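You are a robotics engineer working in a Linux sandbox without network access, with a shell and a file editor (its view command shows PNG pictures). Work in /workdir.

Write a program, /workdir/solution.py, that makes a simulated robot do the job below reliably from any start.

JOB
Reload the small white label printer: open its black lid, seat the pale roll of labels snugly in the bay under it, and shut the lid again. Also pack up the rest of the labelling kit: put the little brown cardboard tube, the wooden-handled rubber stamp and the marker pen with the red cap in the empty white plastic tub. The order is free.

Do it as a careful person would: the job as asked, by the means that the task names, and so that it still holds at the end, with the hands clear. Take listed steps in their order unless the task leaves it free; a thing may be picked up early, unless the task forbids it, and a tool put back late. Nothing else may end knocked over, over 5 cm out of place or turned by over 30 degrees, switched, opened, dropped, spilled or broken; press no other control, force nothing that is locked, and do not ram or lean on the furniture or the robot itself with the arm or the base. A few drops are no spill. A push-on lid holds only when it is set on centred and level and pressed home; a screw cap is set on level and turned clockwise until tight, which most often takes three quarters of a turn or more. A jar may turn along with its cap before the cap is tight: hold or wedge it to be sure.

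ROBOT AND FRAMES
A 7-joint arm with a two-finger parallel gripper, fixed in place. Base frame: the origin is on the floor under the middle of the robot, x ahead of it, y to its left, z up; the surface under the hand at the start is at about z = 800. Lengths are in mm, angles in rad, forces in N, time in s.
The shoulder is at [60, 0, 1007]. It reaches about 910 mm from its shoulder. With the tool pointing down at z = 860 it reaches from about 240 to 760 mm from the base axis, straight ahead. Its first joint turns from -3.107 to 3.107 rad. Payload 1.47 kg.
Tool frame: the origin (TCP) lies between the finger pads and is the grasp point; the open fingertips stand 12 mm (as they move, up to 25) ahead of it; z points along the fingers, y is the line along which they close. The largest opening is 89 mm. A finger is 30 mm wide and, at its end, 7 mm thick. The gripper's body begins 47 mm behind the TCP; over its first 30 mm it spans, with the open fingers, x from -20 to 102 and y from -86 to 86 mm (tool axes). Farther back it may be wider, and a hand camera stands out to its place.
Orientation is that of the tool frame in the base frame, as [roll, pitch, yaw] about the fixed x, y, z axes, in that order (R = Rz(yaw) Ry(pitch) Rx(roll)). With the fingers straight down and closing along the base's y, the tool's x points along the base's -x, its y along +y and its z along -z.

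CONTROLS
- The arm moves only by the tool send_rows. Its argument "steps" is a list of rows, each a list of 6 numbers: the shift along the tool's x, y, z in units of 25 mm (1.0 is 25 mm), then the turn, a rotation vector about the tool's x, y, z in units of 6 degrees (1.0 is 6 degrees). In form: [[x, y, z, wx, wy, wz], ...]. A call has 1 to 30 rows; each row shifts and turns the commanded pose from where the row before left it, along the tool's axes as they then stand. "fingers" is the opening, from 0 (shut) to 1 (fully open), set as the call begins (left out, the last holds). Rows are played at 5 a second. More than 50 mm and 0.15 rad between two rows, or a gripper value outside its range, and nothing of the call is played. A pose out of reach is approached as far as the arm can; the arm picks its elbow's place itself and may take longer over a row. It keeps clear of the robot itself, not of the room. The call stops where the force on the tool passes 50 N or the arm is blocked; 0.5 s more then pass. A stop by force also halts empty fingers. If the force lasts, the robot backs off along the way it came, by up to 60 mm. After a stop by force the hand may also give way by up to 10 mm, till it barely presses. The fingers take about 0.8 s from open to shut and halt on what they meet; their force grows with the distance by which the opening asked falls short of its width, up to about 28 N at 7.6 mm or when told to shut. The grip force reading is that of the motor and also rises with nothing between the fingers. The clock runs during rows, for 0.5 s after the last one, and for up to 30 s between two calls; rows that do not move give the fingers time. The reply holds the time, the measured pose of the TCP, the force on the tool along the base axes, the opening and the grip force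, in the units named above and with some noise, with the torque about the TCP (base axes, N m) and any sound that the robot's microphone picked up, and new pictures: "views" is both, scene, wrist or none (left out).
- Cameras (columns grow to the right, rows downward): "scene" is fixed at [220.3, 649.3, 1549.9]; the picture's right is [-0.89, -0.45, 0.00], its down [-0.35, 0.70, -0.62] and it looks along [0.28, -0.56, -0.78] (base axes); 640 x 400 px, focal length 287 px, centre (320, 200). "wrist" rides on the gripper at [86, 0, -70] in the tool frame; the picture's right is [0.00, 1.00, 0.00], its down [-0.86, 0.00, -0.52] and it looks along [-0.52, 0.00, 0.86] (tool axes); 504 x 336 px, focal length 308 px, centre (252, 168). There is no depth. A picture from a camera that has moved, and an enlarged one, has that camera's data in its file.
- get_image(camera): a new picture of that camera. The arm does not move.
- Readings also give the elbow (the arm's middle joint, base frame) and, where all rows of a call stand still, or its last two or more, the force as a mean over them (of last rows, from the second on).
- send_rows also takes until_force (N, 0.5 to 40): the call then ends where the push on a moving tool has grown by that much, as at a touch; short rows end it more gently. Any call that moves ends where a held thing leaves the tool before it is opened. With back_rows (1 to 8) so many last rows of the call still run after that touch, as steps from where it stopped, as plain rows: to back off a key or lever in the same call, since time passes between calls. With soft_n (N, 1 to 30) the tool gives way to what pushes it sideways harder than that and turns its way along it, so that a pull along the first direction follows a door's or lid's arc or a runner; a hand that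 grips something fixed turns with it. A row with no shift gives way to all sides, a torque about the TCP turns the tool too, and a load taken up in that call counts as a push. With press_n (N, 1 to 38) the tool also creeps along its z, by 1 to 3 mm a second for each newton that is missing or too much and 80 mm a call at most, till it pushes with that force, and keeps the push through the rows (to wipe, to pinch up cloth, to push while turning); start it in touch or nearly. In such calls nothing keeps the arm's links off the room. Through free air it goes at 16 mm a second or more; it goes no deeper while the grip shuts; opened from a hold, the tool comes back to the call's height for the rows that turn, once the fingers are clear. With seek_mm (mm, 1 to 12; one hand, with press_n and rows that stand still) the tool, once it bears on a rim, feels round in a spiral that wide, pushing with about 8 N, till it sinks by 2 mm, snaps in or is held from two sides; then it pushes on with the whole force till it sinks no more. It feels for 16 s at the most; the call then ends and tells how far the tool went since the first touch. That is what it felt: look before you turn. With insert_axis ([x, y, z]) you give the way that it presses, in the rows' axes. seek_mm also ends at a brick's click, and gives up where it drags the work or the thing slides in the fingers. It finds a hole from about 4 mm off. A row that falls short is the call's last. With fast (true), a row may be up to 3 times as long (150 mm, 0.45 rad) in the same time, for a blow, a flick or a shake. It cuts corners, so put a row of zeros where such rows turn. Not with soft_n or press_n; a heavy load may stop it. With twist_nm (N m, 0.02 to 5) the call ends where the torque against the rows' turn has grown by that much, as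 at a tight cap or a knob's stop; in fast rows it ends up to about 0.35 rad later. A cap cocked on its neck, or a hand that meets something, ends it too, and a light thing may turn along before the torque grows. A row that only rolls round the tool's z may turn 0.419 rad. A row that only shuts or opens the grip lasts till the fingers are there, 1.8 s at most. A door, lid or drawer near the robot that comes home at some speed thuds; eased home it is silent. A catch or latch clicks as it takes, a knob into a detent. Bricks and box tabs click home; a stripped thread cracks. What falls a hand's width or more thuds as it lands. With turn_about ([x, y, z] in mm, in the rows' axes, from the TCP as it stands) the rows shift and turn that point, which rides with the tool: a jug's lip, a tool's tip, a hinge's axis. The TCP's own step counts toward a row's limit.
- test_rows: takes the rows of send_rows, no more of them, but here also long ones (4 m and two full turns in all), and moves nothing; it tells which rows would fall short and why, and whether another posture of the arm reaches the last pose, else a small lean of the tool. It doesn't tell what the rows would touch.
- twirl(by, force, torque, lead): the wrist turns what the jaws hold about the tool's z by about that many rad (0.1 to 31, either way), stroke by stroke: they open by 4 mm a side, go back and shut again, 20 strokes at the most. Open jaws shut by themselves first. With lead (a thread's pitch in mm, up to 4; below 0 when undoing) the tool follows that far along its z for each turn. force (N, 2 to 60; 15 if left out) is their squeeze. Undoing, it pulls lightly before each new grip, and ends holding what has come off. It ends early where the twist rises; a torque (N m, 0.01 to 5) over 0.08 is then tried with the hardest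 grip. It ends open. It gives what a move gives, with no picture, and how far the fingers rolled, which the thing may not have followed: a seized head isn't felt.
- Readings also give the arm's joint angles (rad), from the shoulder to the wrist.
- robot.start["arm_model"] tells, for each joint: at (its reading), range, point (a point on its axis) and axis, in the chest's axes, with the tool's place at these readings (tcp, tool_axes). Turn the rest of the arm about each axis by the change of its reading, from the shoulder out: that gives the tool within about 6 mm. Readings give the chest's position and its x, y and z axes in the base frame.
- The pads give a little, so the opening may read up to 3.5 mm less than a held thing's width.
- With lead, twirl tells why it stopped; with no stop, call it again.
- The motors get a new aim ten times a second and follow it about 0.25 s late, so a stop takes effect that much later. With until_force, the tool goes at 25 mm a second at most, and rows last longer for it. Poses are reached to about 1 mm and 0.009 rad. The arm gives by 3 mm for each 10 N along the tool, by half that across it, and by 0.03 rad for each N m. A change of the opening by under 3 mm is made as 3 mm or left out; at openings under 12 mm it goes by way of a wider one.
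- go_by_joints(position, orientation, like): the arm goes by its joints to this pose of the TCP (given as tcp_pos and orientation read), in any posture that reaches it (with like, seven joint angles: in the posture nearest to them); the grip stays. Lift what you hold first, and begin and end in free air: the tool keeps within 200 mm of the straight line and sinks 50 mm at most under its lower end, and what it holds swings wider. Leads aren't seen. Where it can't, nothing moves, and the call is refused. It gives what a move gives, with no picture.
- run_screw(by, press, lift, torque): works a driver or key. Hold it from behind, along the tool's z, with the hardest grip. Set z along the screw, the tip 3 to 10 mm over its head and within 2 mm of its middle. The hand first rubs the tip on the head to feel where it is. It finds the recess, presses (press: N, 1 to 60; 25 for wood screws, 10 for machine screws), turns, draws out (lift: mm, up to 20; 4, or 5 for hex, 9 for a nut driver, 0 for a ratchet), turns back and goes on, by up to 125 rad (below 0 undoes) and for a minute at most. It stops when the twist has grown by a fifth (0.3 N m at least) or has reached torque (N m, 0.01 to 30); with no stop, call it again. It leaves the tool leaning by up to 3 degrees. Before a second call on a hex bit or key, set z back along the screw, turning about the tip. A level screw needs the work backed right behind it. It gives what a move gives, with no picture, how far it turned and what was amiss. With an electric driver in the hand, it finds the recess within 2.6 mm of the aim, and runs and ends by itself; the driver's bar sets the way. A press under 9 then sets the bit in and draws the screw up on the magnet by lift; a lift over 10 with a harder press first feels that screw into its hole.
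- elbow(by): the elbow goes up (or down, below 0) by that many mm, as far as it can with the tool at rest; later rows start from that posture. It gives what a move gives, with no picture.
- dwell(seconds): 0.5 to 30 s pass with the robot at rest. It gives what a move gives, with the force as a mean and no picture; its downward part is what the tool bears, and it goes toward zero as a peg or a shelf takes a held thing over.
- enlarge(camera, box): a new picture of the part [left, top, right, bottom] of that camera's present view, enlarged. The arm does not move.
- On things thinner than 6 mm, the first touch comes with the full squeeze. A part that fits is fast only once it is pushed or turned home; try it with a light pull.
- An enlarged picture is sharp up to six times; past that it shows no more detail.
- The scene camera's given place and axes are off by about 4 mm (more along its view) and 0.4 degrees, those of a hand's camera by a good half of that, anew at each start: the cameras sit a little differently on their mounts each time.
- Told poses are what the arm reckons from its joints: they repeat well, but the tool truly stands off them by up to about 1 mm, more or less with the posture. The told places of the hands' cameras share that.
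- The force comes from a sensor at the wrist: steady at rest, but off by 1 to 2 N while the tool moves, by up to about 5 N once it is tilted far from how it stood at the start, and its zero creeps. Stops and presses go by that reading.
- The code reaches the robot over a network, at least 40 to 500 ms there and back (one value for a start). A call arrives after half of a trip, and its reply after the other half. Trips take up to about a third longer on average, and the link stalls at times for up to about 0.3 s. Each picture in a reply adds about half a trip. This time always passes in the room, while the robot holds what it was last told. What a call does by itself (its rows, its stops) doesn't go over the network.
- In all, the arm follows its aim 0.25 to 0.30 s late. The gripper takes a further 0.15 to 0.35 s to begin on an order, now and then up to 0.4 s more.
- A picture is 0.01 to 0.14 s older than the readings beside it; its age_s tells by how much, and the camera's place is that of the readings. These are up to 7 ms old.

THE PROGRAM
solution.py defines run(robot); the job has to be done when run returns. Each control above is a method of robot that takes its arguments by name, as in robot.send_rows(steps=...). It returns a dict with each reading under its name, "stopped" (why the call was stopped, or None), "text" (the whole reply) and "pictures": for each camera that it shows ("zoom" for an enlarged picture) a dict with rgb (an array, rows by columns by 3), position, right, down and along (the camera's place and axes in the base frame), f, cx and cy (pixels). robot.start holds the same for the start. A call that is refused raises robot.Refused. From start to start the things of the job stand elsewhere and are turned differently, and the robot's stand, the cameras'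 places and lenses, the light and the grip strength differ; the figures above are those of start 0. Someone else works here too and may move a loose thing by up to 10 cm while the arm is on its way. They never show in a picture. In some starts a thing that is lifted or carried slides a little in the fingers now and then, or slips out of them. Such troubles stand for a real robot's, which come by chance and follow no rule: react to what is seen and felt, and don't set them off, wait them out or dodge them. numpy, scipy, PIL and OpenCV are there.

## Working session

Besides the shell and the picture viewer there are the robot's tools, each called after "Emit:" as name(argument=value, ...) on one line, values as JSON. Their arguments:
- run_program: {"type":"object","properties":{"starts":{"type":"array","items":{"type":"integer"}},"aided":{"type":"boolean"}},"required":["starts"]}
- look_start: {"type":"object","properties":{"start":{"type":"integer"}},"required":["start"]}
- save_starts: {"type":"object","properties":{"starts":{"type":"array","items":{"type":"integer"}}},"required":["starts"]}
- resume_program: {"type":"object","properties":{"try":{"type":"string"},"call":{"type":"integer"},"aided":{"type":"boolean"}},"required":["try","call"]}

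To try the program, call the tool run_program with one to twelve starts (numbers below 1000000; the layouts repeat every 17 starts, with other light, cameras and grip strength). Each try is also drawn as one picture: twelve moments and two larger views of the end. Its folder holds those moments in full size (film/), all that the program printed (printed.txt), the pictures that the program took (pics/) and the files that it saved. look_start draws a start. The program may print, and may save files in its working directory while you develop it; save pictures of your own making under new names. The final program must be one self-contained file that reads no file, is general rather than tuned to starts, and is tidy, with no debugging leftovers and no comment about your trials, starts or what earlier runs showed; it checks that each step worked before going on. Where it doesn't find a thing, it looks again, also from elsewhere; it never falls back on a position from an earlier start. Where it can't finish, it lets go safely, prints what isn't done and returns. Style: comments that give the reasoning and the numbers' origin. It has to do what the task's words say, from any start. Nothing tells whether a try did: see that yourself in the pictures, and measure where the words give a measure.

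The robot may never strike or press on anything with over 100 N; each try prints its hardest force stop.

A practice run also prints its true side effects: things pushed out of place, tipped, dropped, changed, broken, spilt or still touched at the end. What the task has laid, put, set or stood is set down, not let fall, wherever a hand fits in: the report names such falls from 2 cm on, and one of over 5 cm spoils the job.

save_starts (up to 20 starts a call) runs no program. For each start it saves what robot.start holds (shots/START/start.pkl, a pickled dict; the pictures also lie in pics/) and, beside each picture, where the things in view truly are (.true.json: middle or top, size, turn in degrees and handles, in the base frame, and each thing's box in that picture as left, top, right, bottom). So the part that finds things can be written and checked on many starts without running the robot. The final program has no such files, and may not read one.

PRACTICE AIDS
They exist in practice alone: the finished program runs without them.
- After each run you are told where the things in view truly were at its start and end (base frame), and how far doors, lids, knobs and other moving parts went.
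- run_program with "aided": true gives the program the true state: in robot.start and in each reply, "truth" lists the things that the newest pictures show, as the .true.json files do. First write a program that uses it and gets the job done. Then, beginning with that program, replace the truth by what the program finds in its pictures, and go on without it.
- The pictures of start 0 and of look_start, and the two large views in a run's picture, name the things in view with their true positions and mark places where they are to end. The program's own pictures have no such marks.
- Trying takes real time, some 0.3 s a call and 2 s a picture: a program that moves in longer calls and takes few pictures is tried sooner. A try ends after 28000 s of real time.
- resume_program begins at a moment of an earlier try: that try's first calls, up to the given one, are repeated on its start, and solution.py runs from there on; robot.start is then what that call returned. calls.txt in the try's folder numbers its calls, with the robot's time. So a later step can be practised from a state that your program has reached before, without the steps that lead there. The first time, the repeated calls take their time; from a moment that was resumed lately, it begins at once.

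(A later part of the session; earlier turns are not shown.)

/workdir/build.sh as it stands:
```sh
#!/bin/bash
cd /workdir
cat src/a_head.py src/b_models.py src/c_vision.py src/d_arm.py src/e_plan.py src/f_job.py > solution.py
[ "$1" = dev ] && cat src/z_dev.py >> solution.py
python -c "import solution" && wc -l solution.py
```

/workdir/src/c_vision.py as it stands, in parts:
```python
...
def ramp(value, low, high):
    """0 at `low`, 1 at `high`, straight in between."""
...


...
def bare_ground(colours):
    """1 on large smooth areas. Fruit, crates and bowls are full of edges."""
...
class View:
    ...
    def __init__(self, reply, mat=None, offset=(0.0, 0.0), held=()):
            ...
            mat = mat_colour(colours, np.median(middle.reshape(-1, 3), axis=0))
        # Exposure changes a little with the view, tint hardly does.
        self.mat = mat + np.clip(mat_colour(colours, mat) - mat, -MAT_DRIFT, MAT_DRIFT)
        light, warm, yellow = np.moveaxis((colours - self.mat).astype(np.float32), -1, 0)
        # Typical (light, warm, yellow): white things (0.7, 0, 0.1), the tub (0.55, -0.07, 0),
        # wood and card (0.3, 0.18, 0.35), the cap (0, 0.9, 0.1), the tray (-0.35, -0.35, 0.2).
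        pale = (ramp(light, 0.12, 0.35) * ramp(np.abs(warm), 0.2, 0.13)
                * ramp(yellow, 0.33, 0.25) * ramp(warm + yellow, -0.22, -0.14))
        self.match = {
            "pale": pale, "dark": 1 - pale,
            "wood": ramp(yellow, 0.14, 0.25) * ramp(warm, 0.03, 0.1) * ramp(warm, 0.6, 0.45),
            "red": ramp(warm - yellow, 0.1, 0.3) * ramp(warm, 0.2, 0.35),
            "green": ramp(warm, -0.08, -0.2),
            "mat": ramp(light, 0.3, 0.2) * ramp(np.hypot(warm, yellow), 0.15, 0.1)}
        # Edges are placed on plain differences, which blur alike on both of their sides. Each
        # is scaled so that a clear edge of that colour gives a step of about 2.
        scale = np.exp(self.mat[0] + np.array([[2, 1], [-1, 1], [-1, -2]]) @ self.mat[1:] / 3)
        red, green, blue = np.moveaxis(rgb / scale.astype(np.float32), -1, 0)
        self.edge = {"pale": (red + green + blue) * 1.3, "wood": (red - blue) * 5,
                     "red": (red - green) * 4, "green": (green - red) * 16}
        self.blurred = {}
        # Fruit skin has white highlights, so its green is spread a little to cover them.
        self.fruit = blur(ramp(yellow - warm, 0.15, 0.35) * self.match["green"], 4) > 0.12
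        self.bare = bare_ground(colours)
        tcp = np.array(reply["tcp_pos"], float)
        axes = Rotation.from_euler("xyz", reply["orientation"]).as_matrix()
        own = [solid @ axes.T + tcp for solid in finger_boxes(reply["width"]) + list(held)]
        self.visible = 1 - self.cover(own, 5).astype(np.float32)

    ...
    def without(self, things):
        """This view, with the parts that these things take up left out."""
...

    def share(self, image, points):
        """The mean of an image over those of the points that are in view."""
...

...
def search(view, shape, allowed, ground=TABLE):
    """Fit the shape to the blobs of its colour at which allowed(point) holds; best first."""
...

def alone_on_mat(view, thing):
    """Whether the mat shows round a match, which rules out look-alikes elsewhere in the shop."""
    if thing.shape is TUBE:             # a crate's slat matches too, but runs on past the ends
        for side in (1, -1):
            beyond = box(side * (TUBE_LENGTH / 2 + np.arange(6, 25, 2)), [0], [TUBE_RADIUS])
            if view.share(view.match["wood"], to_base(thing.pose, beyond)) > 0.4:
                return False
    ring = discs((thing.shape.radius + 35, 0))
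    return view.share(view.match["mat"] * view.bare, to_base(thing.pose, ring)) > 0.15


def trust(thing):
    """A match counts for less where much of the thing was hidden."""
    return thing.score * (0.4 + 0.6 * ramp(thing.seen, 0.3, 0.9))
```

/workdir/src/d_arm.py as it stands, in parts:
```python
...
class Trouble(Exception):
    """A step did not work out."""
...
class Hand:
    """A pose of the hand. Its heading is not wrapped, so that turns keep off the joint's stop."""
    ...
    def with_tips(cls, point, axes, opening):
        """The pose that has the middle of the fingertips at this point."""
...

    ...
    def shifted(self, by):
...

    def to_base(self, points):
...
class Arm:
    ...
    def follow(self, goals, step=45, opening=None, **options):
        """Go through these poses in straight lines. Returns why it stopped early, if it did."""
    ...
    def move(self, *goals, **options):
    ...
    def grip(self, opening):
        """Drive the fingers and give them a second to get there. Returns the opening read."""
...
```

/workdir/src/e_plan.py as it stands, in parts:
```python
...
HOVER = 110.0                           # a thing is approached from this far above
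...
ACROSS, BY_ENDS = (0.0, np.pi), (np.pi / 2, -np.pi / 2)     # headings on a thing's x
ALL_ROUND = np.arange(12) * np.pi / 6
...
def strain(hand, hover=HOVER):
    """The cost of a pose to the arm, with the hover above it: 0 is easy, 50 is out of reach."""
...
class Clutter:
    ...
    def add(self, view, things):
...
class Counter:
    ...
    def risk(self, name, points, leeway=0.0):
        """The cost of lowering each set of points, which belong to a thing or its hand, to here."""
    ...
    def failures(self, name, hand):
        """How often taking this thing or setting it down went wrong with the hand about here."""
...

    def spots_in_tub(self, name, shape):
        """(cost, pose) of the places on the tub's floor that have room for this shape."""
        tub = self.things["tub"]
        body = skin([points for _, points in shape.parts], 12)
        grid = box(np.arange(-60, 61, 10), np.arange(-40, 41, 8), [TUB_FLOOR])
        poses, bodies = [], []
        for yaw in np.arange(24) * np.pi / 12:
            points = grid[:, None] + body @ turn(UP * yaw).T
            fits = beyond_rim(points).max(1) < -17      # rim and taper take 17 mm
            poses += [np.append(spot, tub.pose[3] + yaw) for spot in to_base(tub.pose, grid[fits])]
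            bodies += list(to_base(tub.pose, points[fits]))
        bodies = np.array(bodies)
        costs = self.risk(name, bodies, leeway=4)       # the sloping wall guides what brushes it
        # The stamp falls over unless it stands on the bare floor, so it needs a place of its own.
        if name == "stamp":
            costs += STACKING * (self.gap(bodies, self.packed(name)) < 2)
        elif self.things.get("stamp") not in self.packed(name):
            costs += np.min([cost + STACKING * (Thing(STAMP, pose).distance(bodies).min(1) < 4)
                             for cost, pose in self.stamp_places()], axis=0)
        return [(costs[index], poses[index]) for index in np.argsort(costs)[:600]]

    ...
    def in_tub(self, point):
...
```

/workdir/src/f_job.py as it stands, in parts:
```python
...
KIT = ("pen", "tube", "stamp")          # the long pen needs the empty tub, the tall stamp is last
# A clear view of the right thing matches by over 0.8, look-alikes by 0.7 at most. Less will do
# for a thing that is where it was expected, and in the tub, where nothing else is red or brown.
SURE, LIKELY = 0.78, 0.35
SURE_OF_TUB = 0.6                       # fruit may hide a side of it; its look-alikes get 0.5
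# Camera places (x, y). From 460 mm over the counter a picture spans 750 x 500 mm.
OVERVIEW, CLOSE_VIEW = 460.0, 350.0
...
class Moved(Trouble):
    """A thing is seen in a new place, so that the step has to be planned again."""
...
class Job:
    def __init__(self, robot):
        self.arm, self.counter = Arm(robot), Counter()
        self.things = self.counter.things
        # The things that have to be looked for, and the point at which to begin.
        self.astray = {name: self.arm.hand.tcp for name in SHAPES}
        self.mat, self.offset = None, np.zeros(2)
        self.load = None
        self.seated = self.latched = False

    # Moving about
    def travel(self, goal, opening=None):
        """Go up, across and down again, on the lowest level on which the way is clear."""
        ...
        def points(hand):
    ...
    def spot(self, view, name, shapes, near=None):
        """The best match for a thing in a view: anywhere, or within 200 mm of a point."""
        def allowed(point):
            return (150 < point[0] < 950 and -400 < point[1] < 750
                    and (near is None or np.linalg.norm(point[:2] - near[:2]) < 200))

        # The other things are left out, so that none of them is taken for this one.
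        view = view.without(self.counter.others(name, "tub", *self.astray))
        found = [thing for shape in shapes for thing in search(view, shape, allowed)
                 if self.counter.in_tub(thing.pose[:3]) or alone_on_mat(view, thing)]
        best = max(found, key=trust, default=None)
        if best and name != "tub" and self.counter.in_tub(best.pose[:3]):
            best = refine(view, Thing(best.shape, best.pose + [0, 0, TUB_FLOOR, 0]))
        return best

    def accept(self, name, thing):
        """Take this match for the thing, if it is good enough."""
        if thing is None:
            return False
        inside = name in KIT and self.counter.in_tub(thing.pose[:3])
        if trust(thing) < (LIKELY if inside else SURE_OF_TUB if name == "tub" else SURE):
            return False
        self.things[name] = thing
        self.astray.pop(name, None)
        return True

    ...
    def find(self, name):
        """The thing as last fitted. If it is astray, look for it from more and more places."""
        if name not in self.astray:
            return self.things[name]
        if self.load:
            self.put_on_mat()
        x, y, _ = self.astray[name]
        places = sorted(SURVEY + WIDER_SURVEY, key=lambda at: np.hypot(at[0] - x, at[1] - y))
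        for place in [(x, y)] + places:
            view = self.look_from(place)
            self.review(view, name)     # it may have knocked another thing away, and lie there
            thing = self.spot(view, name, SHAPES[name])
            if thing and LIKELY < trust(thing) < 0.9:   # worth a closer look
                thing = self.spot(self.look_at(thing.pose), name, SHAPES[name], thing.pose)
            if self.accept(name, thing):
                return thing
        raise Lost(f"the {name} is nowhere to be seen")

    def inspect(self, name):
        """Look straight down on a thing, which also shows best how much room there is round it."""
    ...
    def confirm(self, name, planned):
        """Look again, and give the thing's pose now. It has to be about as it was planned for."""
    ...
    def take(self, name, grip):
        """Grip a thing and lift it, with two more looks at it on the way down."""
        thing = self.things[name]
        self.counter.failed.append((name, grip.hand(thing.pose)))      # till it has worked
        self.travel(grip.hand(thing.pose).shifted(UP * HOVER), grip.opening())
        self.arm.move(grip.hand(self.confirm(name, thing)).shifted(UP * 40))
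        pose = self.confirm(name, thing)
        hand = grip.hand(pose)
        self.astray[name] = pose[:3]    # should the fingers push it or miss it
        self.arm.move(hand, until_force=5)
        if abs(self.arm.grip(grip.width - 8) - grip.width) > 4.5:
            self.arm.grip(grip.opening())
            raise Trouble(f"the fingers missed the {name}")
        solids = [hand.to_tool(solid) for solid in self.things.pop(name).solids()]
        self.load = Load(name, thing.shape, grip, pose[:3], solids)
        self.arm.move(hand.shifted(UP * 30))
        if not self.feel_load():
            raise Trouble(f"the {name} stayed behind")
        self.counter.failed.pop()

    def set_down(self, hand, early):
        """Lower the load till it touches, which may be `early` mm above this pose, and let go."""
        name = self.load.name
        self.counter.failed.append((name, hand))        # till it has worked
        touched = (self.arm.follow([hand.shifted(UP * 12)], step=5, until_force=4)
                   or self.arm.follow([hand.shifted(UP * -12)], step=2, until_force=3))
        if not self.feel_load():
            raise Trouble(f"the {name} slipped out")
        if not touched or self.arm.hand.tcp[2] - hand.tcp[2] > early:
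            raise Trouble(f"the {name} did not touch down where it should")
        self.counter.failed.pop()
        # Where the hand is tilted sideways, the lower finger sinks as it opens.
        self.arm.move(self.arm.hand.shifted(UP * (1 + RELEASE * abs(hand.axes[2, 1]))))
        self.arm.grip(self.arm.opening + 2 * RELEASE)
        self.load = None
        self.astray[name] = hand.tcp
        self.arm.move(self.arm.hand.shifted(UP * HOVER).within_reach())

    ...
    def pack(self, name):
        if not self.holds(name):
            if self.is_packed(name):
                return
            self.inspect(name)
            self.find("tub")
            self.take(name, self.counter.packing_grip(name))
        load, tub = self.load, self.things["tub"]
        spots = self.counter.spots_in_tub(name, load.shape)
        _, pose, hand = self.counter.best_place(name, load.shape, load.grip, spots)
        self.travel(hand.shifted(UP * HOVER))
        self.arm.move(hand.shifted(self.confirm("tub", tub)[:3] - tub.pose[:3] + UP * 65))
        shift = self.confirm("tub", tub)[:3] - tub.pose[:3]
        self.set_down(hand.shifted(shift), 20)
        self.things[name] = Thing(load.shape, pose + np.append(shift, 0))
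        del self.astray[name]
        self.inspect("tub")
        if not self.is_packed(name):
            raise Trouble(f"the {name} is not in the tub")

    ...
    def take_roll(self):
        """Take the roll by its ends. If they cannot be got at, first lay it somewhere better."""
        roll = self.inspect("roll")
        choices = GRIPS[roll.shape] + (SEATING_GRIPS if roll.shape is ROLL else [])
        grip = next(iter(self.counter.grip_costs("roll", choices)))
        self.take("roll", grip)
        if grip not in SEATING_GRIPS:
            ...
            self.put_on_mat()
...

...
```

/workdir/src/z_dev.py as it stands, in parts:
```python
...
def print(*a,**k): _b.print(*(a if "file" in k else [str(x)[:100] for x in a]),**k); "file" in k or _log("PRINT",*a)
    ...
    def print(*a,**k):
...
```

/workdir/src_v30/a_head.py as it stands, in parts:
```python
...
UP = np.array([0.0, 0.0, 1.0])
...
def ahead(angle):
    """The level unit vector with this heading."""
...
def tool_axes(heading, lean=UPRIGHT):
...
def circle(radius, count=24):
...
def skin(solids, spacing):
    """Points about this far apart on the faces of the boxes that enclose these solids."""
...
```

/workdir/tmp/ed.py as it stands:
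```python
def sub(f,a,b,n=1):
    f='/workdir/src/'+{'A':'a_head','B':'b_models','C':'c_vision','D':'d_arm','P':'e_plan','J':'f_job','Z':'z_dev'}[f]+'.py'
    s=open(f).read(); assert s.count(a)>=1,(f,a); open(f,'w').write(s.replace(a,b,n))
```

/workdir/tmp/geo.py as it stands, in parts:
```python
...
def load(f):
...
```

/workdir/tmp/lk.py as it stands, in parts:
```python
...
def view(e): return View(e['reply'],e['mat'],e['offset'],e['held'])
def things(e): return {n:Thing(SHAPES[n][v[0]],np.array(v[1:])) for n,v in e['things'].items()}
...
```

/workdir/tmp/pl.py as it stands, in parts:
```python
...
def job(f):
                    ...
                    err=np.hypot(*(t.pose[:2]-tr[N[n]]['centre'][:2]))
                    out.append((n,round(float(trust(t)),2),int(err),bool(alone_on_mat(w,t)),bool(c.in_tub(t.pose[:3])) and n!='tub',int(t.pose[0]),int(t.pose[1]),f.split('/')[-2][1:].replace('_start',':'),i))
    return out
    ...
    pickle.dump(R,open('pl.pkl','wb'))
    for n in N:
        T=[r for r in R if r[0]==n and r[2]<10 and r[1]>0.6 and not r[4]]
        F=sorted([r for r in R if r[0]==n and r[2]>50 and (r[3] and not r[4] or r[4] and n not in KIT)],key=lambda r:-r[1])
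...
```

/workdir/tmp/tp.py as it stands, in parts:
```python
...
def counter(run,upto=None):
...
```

View /workdir/tmp/a.png

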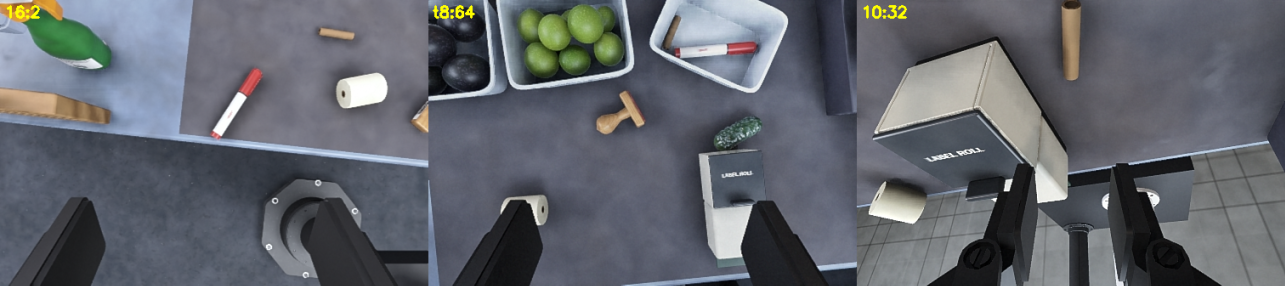

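```bash
cd /workdir/tmp && python - <<'E'
from ed import sub
import re
s=open('../src/c_vision.py').read()
old=s[s.index('def alone_on_mat'):s.index('def trust(')]
sub('C',old,'''def surrounded(view, thing, colour, margin):
    """The share of a ring round the thing, this far outside it, that shows a colour."""
    x, y = circle(thing.shape.radius + margin, 96)
    return view.without([thing]).share(view.match[colour], to_base(thing.pose, np.c_[x, y, 0 * x]))


''')
sub('C','''        self.match = {
''','''        self.bare = bare_ground(colours)
        self.match = {
''')
sub('C','''        self.bare = bare_ground(colours)
        tcp =''','''        tcp =''')
sub('C','''            "mat": ramp(light, 0.3, 0.2) * ramp(np.hypot(warm, yellow), 0.15, 0.1)}''',
'''            "mat": self.bare * (np.abs(light) < 0.25) * (np.hypot(warm, yellow) < 0.045)}''')
E
cd .. && ./build.sh && cd tmp && python - <<'E'
s=open('pl.py').read()
s=s.replace("bool(alone_on_mat(w,t))","(round(float(surrounded(w,t,'mat',35)),2),round(float(surrounded(w,t,s.parts[s.key][0],12)),3))")
s=s[:s.index("    for n in N:\n        T=")]
open('pl.py','w').write(s)
E
OMP_NUM_THREADS=1 OPENBLAS_NUM_THREADS=1 timeout 570 python pl.py; cat > pl2.py <<'E'
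import pickle,numpy as np
R=pickle.load(open('pl.pkl','rb'))
for n in ('printer','tub','roll','pen','stamp','tube'):
    T=np.array([(r[1],*r[3]) for r in R if r[0]==n and r[2]<10 and r[1]>0.6 and not r[4]])
    print(n,'true: mat pct',np.percentile(T[:,1],[0,1,5,20]).round(2),'run-on pct',np.percentile(T[:,2],[80,95,99]).round(3))
    F=[(round(r[1]*(0.65 if r[3][1]>0.025 and n not in('tub','printer') else 1),2),*r[3],*r[5:]) for r in R if r[0]==n and r[2]>50 and r[3][0]>0.1 and not (r[4] and n in('pen','stamp','tube'))]
    seen=set(); o=[]
    for r in sorted(F)[::-1]:
        k=(r[5],r[3]//60,r[4]//60)
        if k not in seen: seen.add(k); o.append(r)
    print('  ',o[:3],'left:',[r for r in o if r[4]>600][:1])
E
python pl2.py
```

```text
1553 solution.py
printer true: mat pct [0.45 0.54 0.58 0.65] run-on pct [0.002 0.096 0.186]
   [(0.45, 0.72, 0.233, 704, 53, '36:10', 27), (0.45, 0.46, 0.27, 687, 196, '23:42', 6), (0.44, 0.44, 0.371, 808, 99, '23:38', 8)] left: [(0.35, 0.27, 0.343, 726, 618, '34:4', 4)]
tub true: mat pct [0.08 0.15 0.34 0.46] run-on pct [0.035 0.097 0.136]
   [(0.43, 0.33, 0.333, 527, 617, '24:43', 2), (0.42, 0.41, 0.112, 617, 502, '34:2', 16), (0.42, 0.38, 0.123, 614, 500, '22:36', 16)] left: [(0.43, 0.33, 0.333, 527, 617, '24:43', 2)]
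roll true: mat pct [0.3  0.44 0.65 0.78] run-on pct [0.036 0.256 0.327]
   [(0.53, 0.8, 0.0, 699, 133, '22:40', 0), (0.53, 0.32, 0.0, 677, 205, '23:42', 10), (0.51, 0.85, 0.002, 695, 132, '34:6', 0)] left: [(0.28, 0.17, 0.397, 591, 604, '23:35', 4)]
pen true: mat pct [0.36 0.36 0.49 0.57] run-on pct [0. 0. 0.]
   [] left: []
stamp true: mat pct [0.24 0.37 0.41 0.69] run-on pct [0.    0.    0.006]
   [(0.41, 0.12, 0.5, 916, 154, '34:0', 262), (0.4, 0.14, 0.396, 905, 172, '23:37', 8), (0.37, 0.11, 0.425, 911, 174, '34:3', 8)] left: []
tube true: mat pct [0.2  0.3  0.48 0.6 ] run-on pct [0. 0. 0.]
   [(0.55, 0.6, 0.118, 562, 257, '36:8', 64), (0.48, 0.65, 0.079, 536, 151, '34:6', 46), (0.42, 0.29, 0.0, 646, 485, '36:16', 73)] left: []
```

```bash
cd /workdir/tmp && python - <<'E'
from ed import sub
sub('J','''        found = [thing for shape in shapes for thing in search(view, shape, allowed)
                 if self.counter.in_tub(thing.pose[:3]) or alone_on_mat(view, thing)]
        best = max(found, key=trust, default=None)
''','''        # What has no mat round it is part of the shop, where the arm has no business.
        found = [thing for shape in shapes for thing in search(view, shape, allowed)
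                 if self.counter.in_tub(thing.pose[:3]) or surrounded(view, thing, "mat", 35) > 0.1]
        for thing in found:             # slats and posts match wood well, but run on past the model
            if name in ("tube", "stamp") and surrounded(view, thing, "wood", 12) > 0.025:
                thing.score *= 0.65
        best = max(found, key=trust, default=None)
''')
sub('J','''# A clear view of the right thing matches by over 0.8, look-alikes by 0.7 at most. Less will do
# for a thing that is where it was expected, and in the tub, where nothing else is red or brown.
SURE, LIKELY = 0.78, 0.35
SURE_OF_TUB = 0.6                       # fruit may hide a side of it; its look-alikes get 0.5
''','''# A clear view of the right thing matches by over 0.8, a shaded or partly hidden one by 0.6.
# Look-alikes get 0.55 at most, but white tub walls pass for the roll by up to 0.7, and the printer
# has to be seen well to be worked on. Less will do for a thing that is where it was expected,
# and in the tub, where nothing else is red or brown.
SURE = {"printer": 0.78, "roll": 0.75, "tub": 0.6, "pen": 0.58, "tube": 0.58, "stamp": 0.58}
LIKELY = 0.35
''')
sub('J','''(LIKELY if inside else SURE_OF_TUB if name == "tub" else SURE)''','''(LIKELY if inside else SURE[name])''')
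sub('J','''            if thing and LIKELY < trust(thing) < 0.9:   # worth a closer look''','''            if thing and 0.45 < trust(thing) < 0.9:     # worth a closer look''')
sub('J','''        self.arm.move(grip.hand(self.confirm(name, thing)).shifted(UP * 40))
''','''        self.arm.move(grip.hand(self.confirm(name, thing)).shifted(UP * 40), until_force=5)
''')
sub('P','''    def spots_in_tub(self, name, shape):''','''    def best_push(self, name):
        """(hand, shift) for the shut fingers to slide a thing along to where there is more room."""
        thing = self.things[name]
        body = to_base(thing.pose, skin([points for _, points in thing.shape.parts], 12))
        options = []
        for angle, side, spin in itertools.product(ACROSS + BY_ENDS, (0, -10, 10), ALL_ROUND[::3]):
            way = ahead(thing.pose[3] + angle)
            behind = ((body - thing.pose[:3]) @ way).min() - 21     # half a finger, and 6 mm room
            tips = thing.pose[:3] + way * behind + np.cross(UP, way) * side + UP * 3
            hand = Hand.with_tips(tips, tool_axes(thing.pose[3] + spin), 0)
            shifts = np.linspace(0, 70, 5)[:, None, None] * way
            cost = (self.risk(name, hand.points(0) + shifts).max() + strain(hand) + abs(side) / 3
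                    + self.risk(name, body + shifts).mean() + 25 * self.failures(name, hand))
            options.append((cost, hand, shifts[-1, 0]))
        return min(options, key=lambda option: option[0])[1:]

    def spots_in_tub(self, name, shape):''')
sub('J','''    def set_down(self, hand, early):''','''    def free(self, name):
        """If two grips in a row have not got down to a thing, push it out of its corner."""
        if self.blocked[name] < 2:
            return
        self.blocked[name] = 1
        hand, shift = self.counter.best_push(name)
        self.counter.failed.append((name, hand))        # another time, push another way
        self.travel(hand.shifted(UP * HOVER), 0)
        self.arm.move(hand, step=4, until_force=4)
        self.astray[name] = self.things[name].pose[:3] + shift
        self.arm.follow([hand.shifted(shift)], step=4, until_force=3)
        raise Moved(f"the {name} had to be pushed free first")

    def set_down(self, hand, early):''')
sub('J','''        self.arm.move(grip.hand(self.confirm(name, thing)).shifted(UP * 40), until_force=5)
        pose = self.confirm(name, thing)
        hand = grip.hand(pose)
        self.astray[name] = pose[:3]    # should the fingers push it or miss it
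        self.arm.move(hand, until_force=5)
''','''        for height in (40, 0):
            pose = self.confirm(name, thing)
            hand = grip.hand(pose)
            if self.arm.follow([hand.shifted(UP * height)], until_force=5):
                self.blocked[name] += 1
                raise Trouble(f"the fingers could not get down to the {name}")
        self.blocked[name] = 0
        self.astray[name] = pose[:3]    # should the fingers push it or miss it
''')
sub('J','''        self.load = None
        self.seated''','''        self.load = None
        self.blocked = defaultdict(int)         # grips in a row that were stopped on the way down
        self.seated''')
sub('J','''            self.inspect(name)
            self.find("tub")
''','''            self.inspect(name)
            self.free(name)
            self.find("tub")
''')
sub('J','''        roll = self.inspect("roll")
''','''        roll = self.inspect("roll")
        self.free("roll")
''')
E
cd .. && ./build.sh dev; for r in 036_start14:tube 036_start16:tube 034_start0:pen 036_start8:tube; do d=runs/${r%:*}; echo $r $(awk '/^t/{n++} /^DROP '${r#*:}'/{print n+1}' $d/log.txt | tr '\n' ' '); done
```

```text
1711 solution.py
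036_start14:tube 143
036_start16:tube 117
034_start0:pen 59 73
036_start8:tube 75 115
```

Emit:
resume_program(try="036_start14", call=143, aided=true)

```text
start 14: the program ran to its end; ended at 915 s after 289 calls; force stops 0; side effects: none; picture: runs/037_start14/film.png
truly, at the start (base frame, mm): label roll lid middle [467.0, 63.0, 876.0], turned to -0.0 degrees (shut 0.0, open 105.0); label roll middle [461.0, 190.0, 824.0], turned -27.0 degrees; spent roll core middle [362.0, 339.0, 806.0], turned 17.0 degrees; empty white tub middle [645.0, -22.0, 830.0], turned 177.0 degrees; rubber stamp middle [381.0, 435.0, 839.0], turned -37.0 degrees; marker pen middle [334.0, 257.0, 809.0], turned -137.0 degrees
truly, at the end (base frame, mm): label roll lid middle [465.0, 64.0, 876.0], turned to -0.0 degrees (shut 0.0, open 105.0); spent roll core middle [518.0, 82.0, 806.0], turned 80.0 degrees; empty white tub middle [672.0, -27.0, 830.0], turned 176.0 degrees; rubber stamp middle [630.0, -41.0, 843.0], turned -5.0 degrees; marker pen middle [673.0, -9.0, 814.0], turned 160.0 degrees; label printer middle [416.0, 66.0, 836.0], turned -93.0 degrees; dark cucumber middle [554.0, 105.0, 817.0], turned -125.0 degrees; avocado middle [594.0, -175.0, 942.0], turned -141.0 degrees; avocado middle [635.0, -177.0, 977.0], turned 77.0 degrees; avocado middle [646.0, -156.0, 921.0], turned 109.0 degrees; avocado middle [683.0, -140.0, 955.0], turned 88.0 degrees; avocado middle [559.0, -222.0, 953.0], turned 119.0 degrees; lime middle [704.0, 223.0, 829.0], turned 170.0 degrees; avocado middle [673.0, -189.0, 958.0], turned 78.0 degrees; lime middle [695.0, 281.0, 828.0], turned -145.0 degrees; lime middle [737.0, 250.0, 856.0], turned -172.0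 degrees
truly, parts that move: label roll lid turns from 0 (shut) to 105 (open) degrees: -0 at the start, -0 to 102.9 on the way, -0 at the end; water mister trigger turns from 0 (shut) to 20 (open) degrees: -0 at the start, -0 to -0 on the way, -0 at the end
Trouble: the fingers could not get down to the pen
Trouble: the fingers could not get down to the pen
Trouble: the pen had to be pushed free first
Trouble: the fingers could not get down to the tube
Trouble: the fingers could not get down to the tube
Trouble: a move ended early: stopped in row 11: the force on the tool changed by as much as was aske
Trouble: the fingers could not get down to the tube
Trouble: the tube had to be pushed free first
Trouble: the fingers could not get down to the tube
Trouble: a move ended early: stopped in row 11: the force on the tool changed by as much as was aske
Trouble: the fingers could not get down to the tube
Trouble: a move ended early: stopped in row 25: the force on the tool changed by as much as was aske
Trouble: the fingers could not get down to the tube
Trouble: a move ended early: stopped in row 25: the force on the tool changed by as much as was aske
Trouble: the fingers could not get down to the tube
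Trouble: a move ended early: stopped in row 25: the force on the tool changed by as much as was aske
Trouble: the fingers could not get down to the tube
Trouble: a move ended early: stopped in row 11: the force on the tool changed by as much as was aske
Trouble: the fingers could not get down to the tube
Not done: the tube is not in the tub
```

Emit:
resume_program(try="036_start16", call=117, aided=true)

```text
start 16: the program ran to its end; ended at 754 s after 236 calls; force stops 0; side effects: white tub was pushed out of place; cucumber was pushed out of place; cucumber was pushed out of place; picture: runs/038_start16/film.png
truly, at the start (base frame, mm): label roll lid middle [535.0, -8.0, 876.0], turned to -0.0 degrees (shut 0.0, open 105.0); label roll middle [487.0, 215.0, 824.0], turned 101.0 degrees; spent roll core middle [588.0, 248.0, 806.0], turned 81.0 degrees; empty white tub middle [710.0, -57.0, 830.0], turned -70.0 degrees; rubber stamp middle [451.0, 87.0, 839.0], turned 140.0 degrees; marker pen middle [466.0, 417.0, 809.0], turned -33.0 degrees; label printer middle [486.0, -3.0, 836.0], turned -96.0 degrees; avocado middle [649.0, -253.0, 942.0], turned -144.0 degrees; avocado middle [690.0, -257.0, 977.0], turned 74.0 degrees; dark cucumber middle [633.0, -186.0, 816.0], turned -13.0 degrees; avocado middle [702.0, -237.0, 921.0], turned 106.0 degrees; avocado middle [741.0, -222.0, 955.0], turned 85.0 degrees
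truly, at the end (base frame, mm): label roll lid middle [535.0, -8.0, 876.0], turned to -0.0 degrees (shut 0.0, open 105.0); spent roll core middle [621.0, 124.0, 806.0], turned 5.0 degrees; empty white tub middle [648.0, 38.0, 830.0], turned -85.0 degrees; rubber stamp middle [629.0, 70.0, 843.0], turned -115.0 degrees; marker pen middle [669.0, 25.0, 812.0], turned 70.0 degrees; label printer middle [486.0, -2.0, 836.0], turned -96.0 degrees; avocado middle [649.0, -253.0, 942.0], turned -144.0 degrees; avocado middle [690.0, -257.0, 977.0], turned 74.0 degrees; dark cucumber middle [633.0, -186.0, 816.0], turned -13.0 degrees; avocado middle [702.0, -237.0, 921.0], turned 106.0 degrees; avocado middle [741.0, -222.0, 955.0], turned 85.0 degrees; avocado middle [727.0, -271.0, 958.0], turned 75.0 degrees; avocado middle [670.0, -318.0, 955.0], turned 95.0 degrees; deep enamel bowl middle [698.0, -304.0, 898.0], turned 84.0 degrees; lettuce middle [455.0, -376.0, 920.0], turned 84.0 degrees; lime middle [780.0, 138.0, 829.0], turned 167.0 degrees
truly, parts that move: label roll lid turns from 0 (shut) to 105 (open) degrees: -0 at the start, -0 to 101.5 on the way, -0 at the end; water mister trigger turns from 0 (shut) to 20 (open) degrees: -0 at the start, -0 to -0 on the way, -0 at the end
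Trouble: the tub is not where it was
Trouble: the tube is nowhere to be seen
Trouble: the tube is nowhere to be seen
Not done: the tube is not in the tub
```

Emit:
resume_program(try="034_start0", call=73, aided=true)

```text
start 0: the program ran to its end; ended at 536 s after 192 calls; force stops 0; side effects: none; picture: runs/039_start0/film.png
truly, at the start (base frame, mm): label roll lid middle [436.0, -33.0, 876.0], turned to -0.0 degrees (shut 0.0, open 105.0); label roll middle [321.0, 138.0, 824.0], turned -111.0 degrees; spent roll core middle [541.0, -11.0, 806.0], turned 85.0 degrees; empty white tub middle [691.0, -128.0, 830.0], turned 86.0 degrees; rubber stamp middle [528.0, 367.0, 839.0], turned 121.0 degrees; marker pen middle [422.0, 123.0, 809.0], turned 88.0 degrees; label printer middle [386.0, -29.0, 836.0], turned -94.0 degrees; lime middle [667.0, 182.0, 828.0], turned -146.0 degrees; lime middle [675.0, 234.0, 831.0], turned 97.0 degrees; lime middle [704.0, 200.0, 853.0], turned -53.0 degrees; lime middle [708.0, 151.0, 856.0], turned -173.0 degrees; lime middle [675.0, 124.0, 829.0], turned 169.0 degrees; avocado middle [671.0, 353.0, 835.0], turned -11.0 degrees; lime tub middle [700.0, 180.0, 835.0], turned 89.0 degrees; water mister trigger middle [423.0, 609.0, 980.0], turned to -0.0 degrees (shut 0.0, open 20.0)
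truly, at the end (base frame, mm): label roll lid middle [435.0, -31.0, 876.0], turned to -0.0 degrees (shut 0.0, open 105.0); spent roll core middle [663.0, -126.0, 810.0], turned -77.0 degrees; empty white tub middle [692.0, -128.0, 830.0], turned 86.0 degrees; rubber stamp middle [711.0, -91.0, 843.0], turned 112.0 degrees; marker pen middle [689.0, -129.0, 813.0], turned 115.0 degrees; label printer middle [386.0, -28.0, 836.0], turned -93.0 degrees; avocado middle [649.0, -239.0, 955.0], turned 87.0 degrees; lime middle [680.0, 122.0, 829.0], turned 169.0 degrees; lime middle [661.0, 185.0, 828.0], turned -145.0 degrees; lime middle [712.0, 151.0, 854.0], turned -172.0 degrees; lime middle [706.0, 200.0, 851.0], turned -52.0 degrees; lime tub middle [705.0, 181.0, 835.0], turned 91.0 degrees; lime middle [674.0, 234.0, 830.0], turned 91.0 degrees; dark cucumber middle [786.0, -86.0, 885.0], turned 146.0 degrees; deep enamel bowl middle [609.0, -322.0, 898.0], turned 86.0 degrees; dark cucumber middle [791.0, -138.0, 896.0], turned 179.0 degrees
truly, parts that move: label roll lid turns from 0 (shut) to 105 (open) degrees: -0 at the start, -0 to 104.2 on the way, -0 at the end; water mister trigger turns from 0 (shut) to 20 (open) degrees: -0 at the start, -0 to -0 on the way, -0 at the end
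Trouble: the fingers could not get down to the tube
Done.
```

```bash
cd /workdir && python - <<'E'
import pickle,numpy as np
L=pickle.load(open('/workdir/runs/038_start16/looks.pkl','rb'));p=None
for i,e in enumerate(L):
    c=[(n[:7],np.round(e['truth'][n]['centre'][:2]).tolist()) for n in('empty white tub','white tub','spent roll core') if n in e['truth']]
    if c!=p: print(i,c,e['reply']['time_s'])
    p=c
E
grep -B12 -m1 "tub is not where" runs/038_start16/log.txt | cut -c1-130; ls runs/038_start16/film | tr '\n' ' '
```

```text
0 [('empty w', [712.0, -61.0]), ('spent r', [663.0, 24.0])] 252.5
26 [('empty w', [743.0, -80.0]), ('spent r', [681.0, -17.0])] 371.0
27 [('empty w', [648.0, 38.0]), ('spent r', [621.0, 124.0])] 389.3
t355.0 tcp[659.5  20.1 869.2] h33 l[10.  7.] F[-0.1, 0.1, -0.2] w34.0 g0.0 q[-0.5  0.5  0.6  1.8 -0.2  0.7 -0.5] 
t356.0 tcp[659.5  20.1 869.5] h33 l[10.  7.] F[0.1, 0.1, -0.2] w34.0 g0.0 q[-0.5  0.5  0.6  1.8 -0.2  0.7 -0.5] 
LOOK 25 mat [ 4.8  0.  -0.1] 
   FIT tube [0] 0.88 seen 0.91 [661.4  23.4 800.    0.6] err -1.6 -0.6 -0.2
   FIT pen [0] 0.89 seen 0.86 [714.5 -60.  804.    1.4] err -0.5 -9.0 -0.7
t358.6 tcp[657.4  20.2 831. ] h33 l[10.  7.] F[-1.1, 0.0, 2.1] w34.0 g0.0 q[-0.5  0.5  0.5  1.9 -0.2  0.6 -0.4] 
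t365.2 tcp[658.   20.1 831.9] h33 l[10.  6.] F[0.6, 0.3, 3.2] w15.1 g27.6 q[-0.5  0.5  0.5  1.9 -0.2  0.6 -0.4] 
t366.4 tcp[656.1  20.7 857.6] h34 l[10.  7.] F[0.0, 0.3, -0.7] w15.1 g27.1 q[-0.5  0.5  0.5  1.9 -0.2  0.7 -0.5] 
t370.0 tcp[682.1 -30.3 946.7] h31 l[-3. 27.] F[-0.2, -0.1, -0.8] w15.1 g27.3 q[-0.6  0.8  0.6  1.2  0.   1.4 -0.6] 
t371.0 tcp[682.  -30.4 947. ] h32 l[-3. 27.] F[-0.1, -0.1, -0.8] w15.1 g27.2 q[-0.6  0.8  0.6  1.2  0.   1.4 -0.6] 
LOOK 26 mat [ 4.78 -0.01 -0.09] in hand [ 1.2 -1.2 26.6]
   ASTRAY tub
PRINT Trouble: the tub is not where it was
00_0s.png 01_30s.png 02_68s.png 03_104s.png 04_134s.png 05_171s.png 06_243s.png 07_303s.png 08_392s.png 09_486s.png 10_675s.png 11_754s.png 
```

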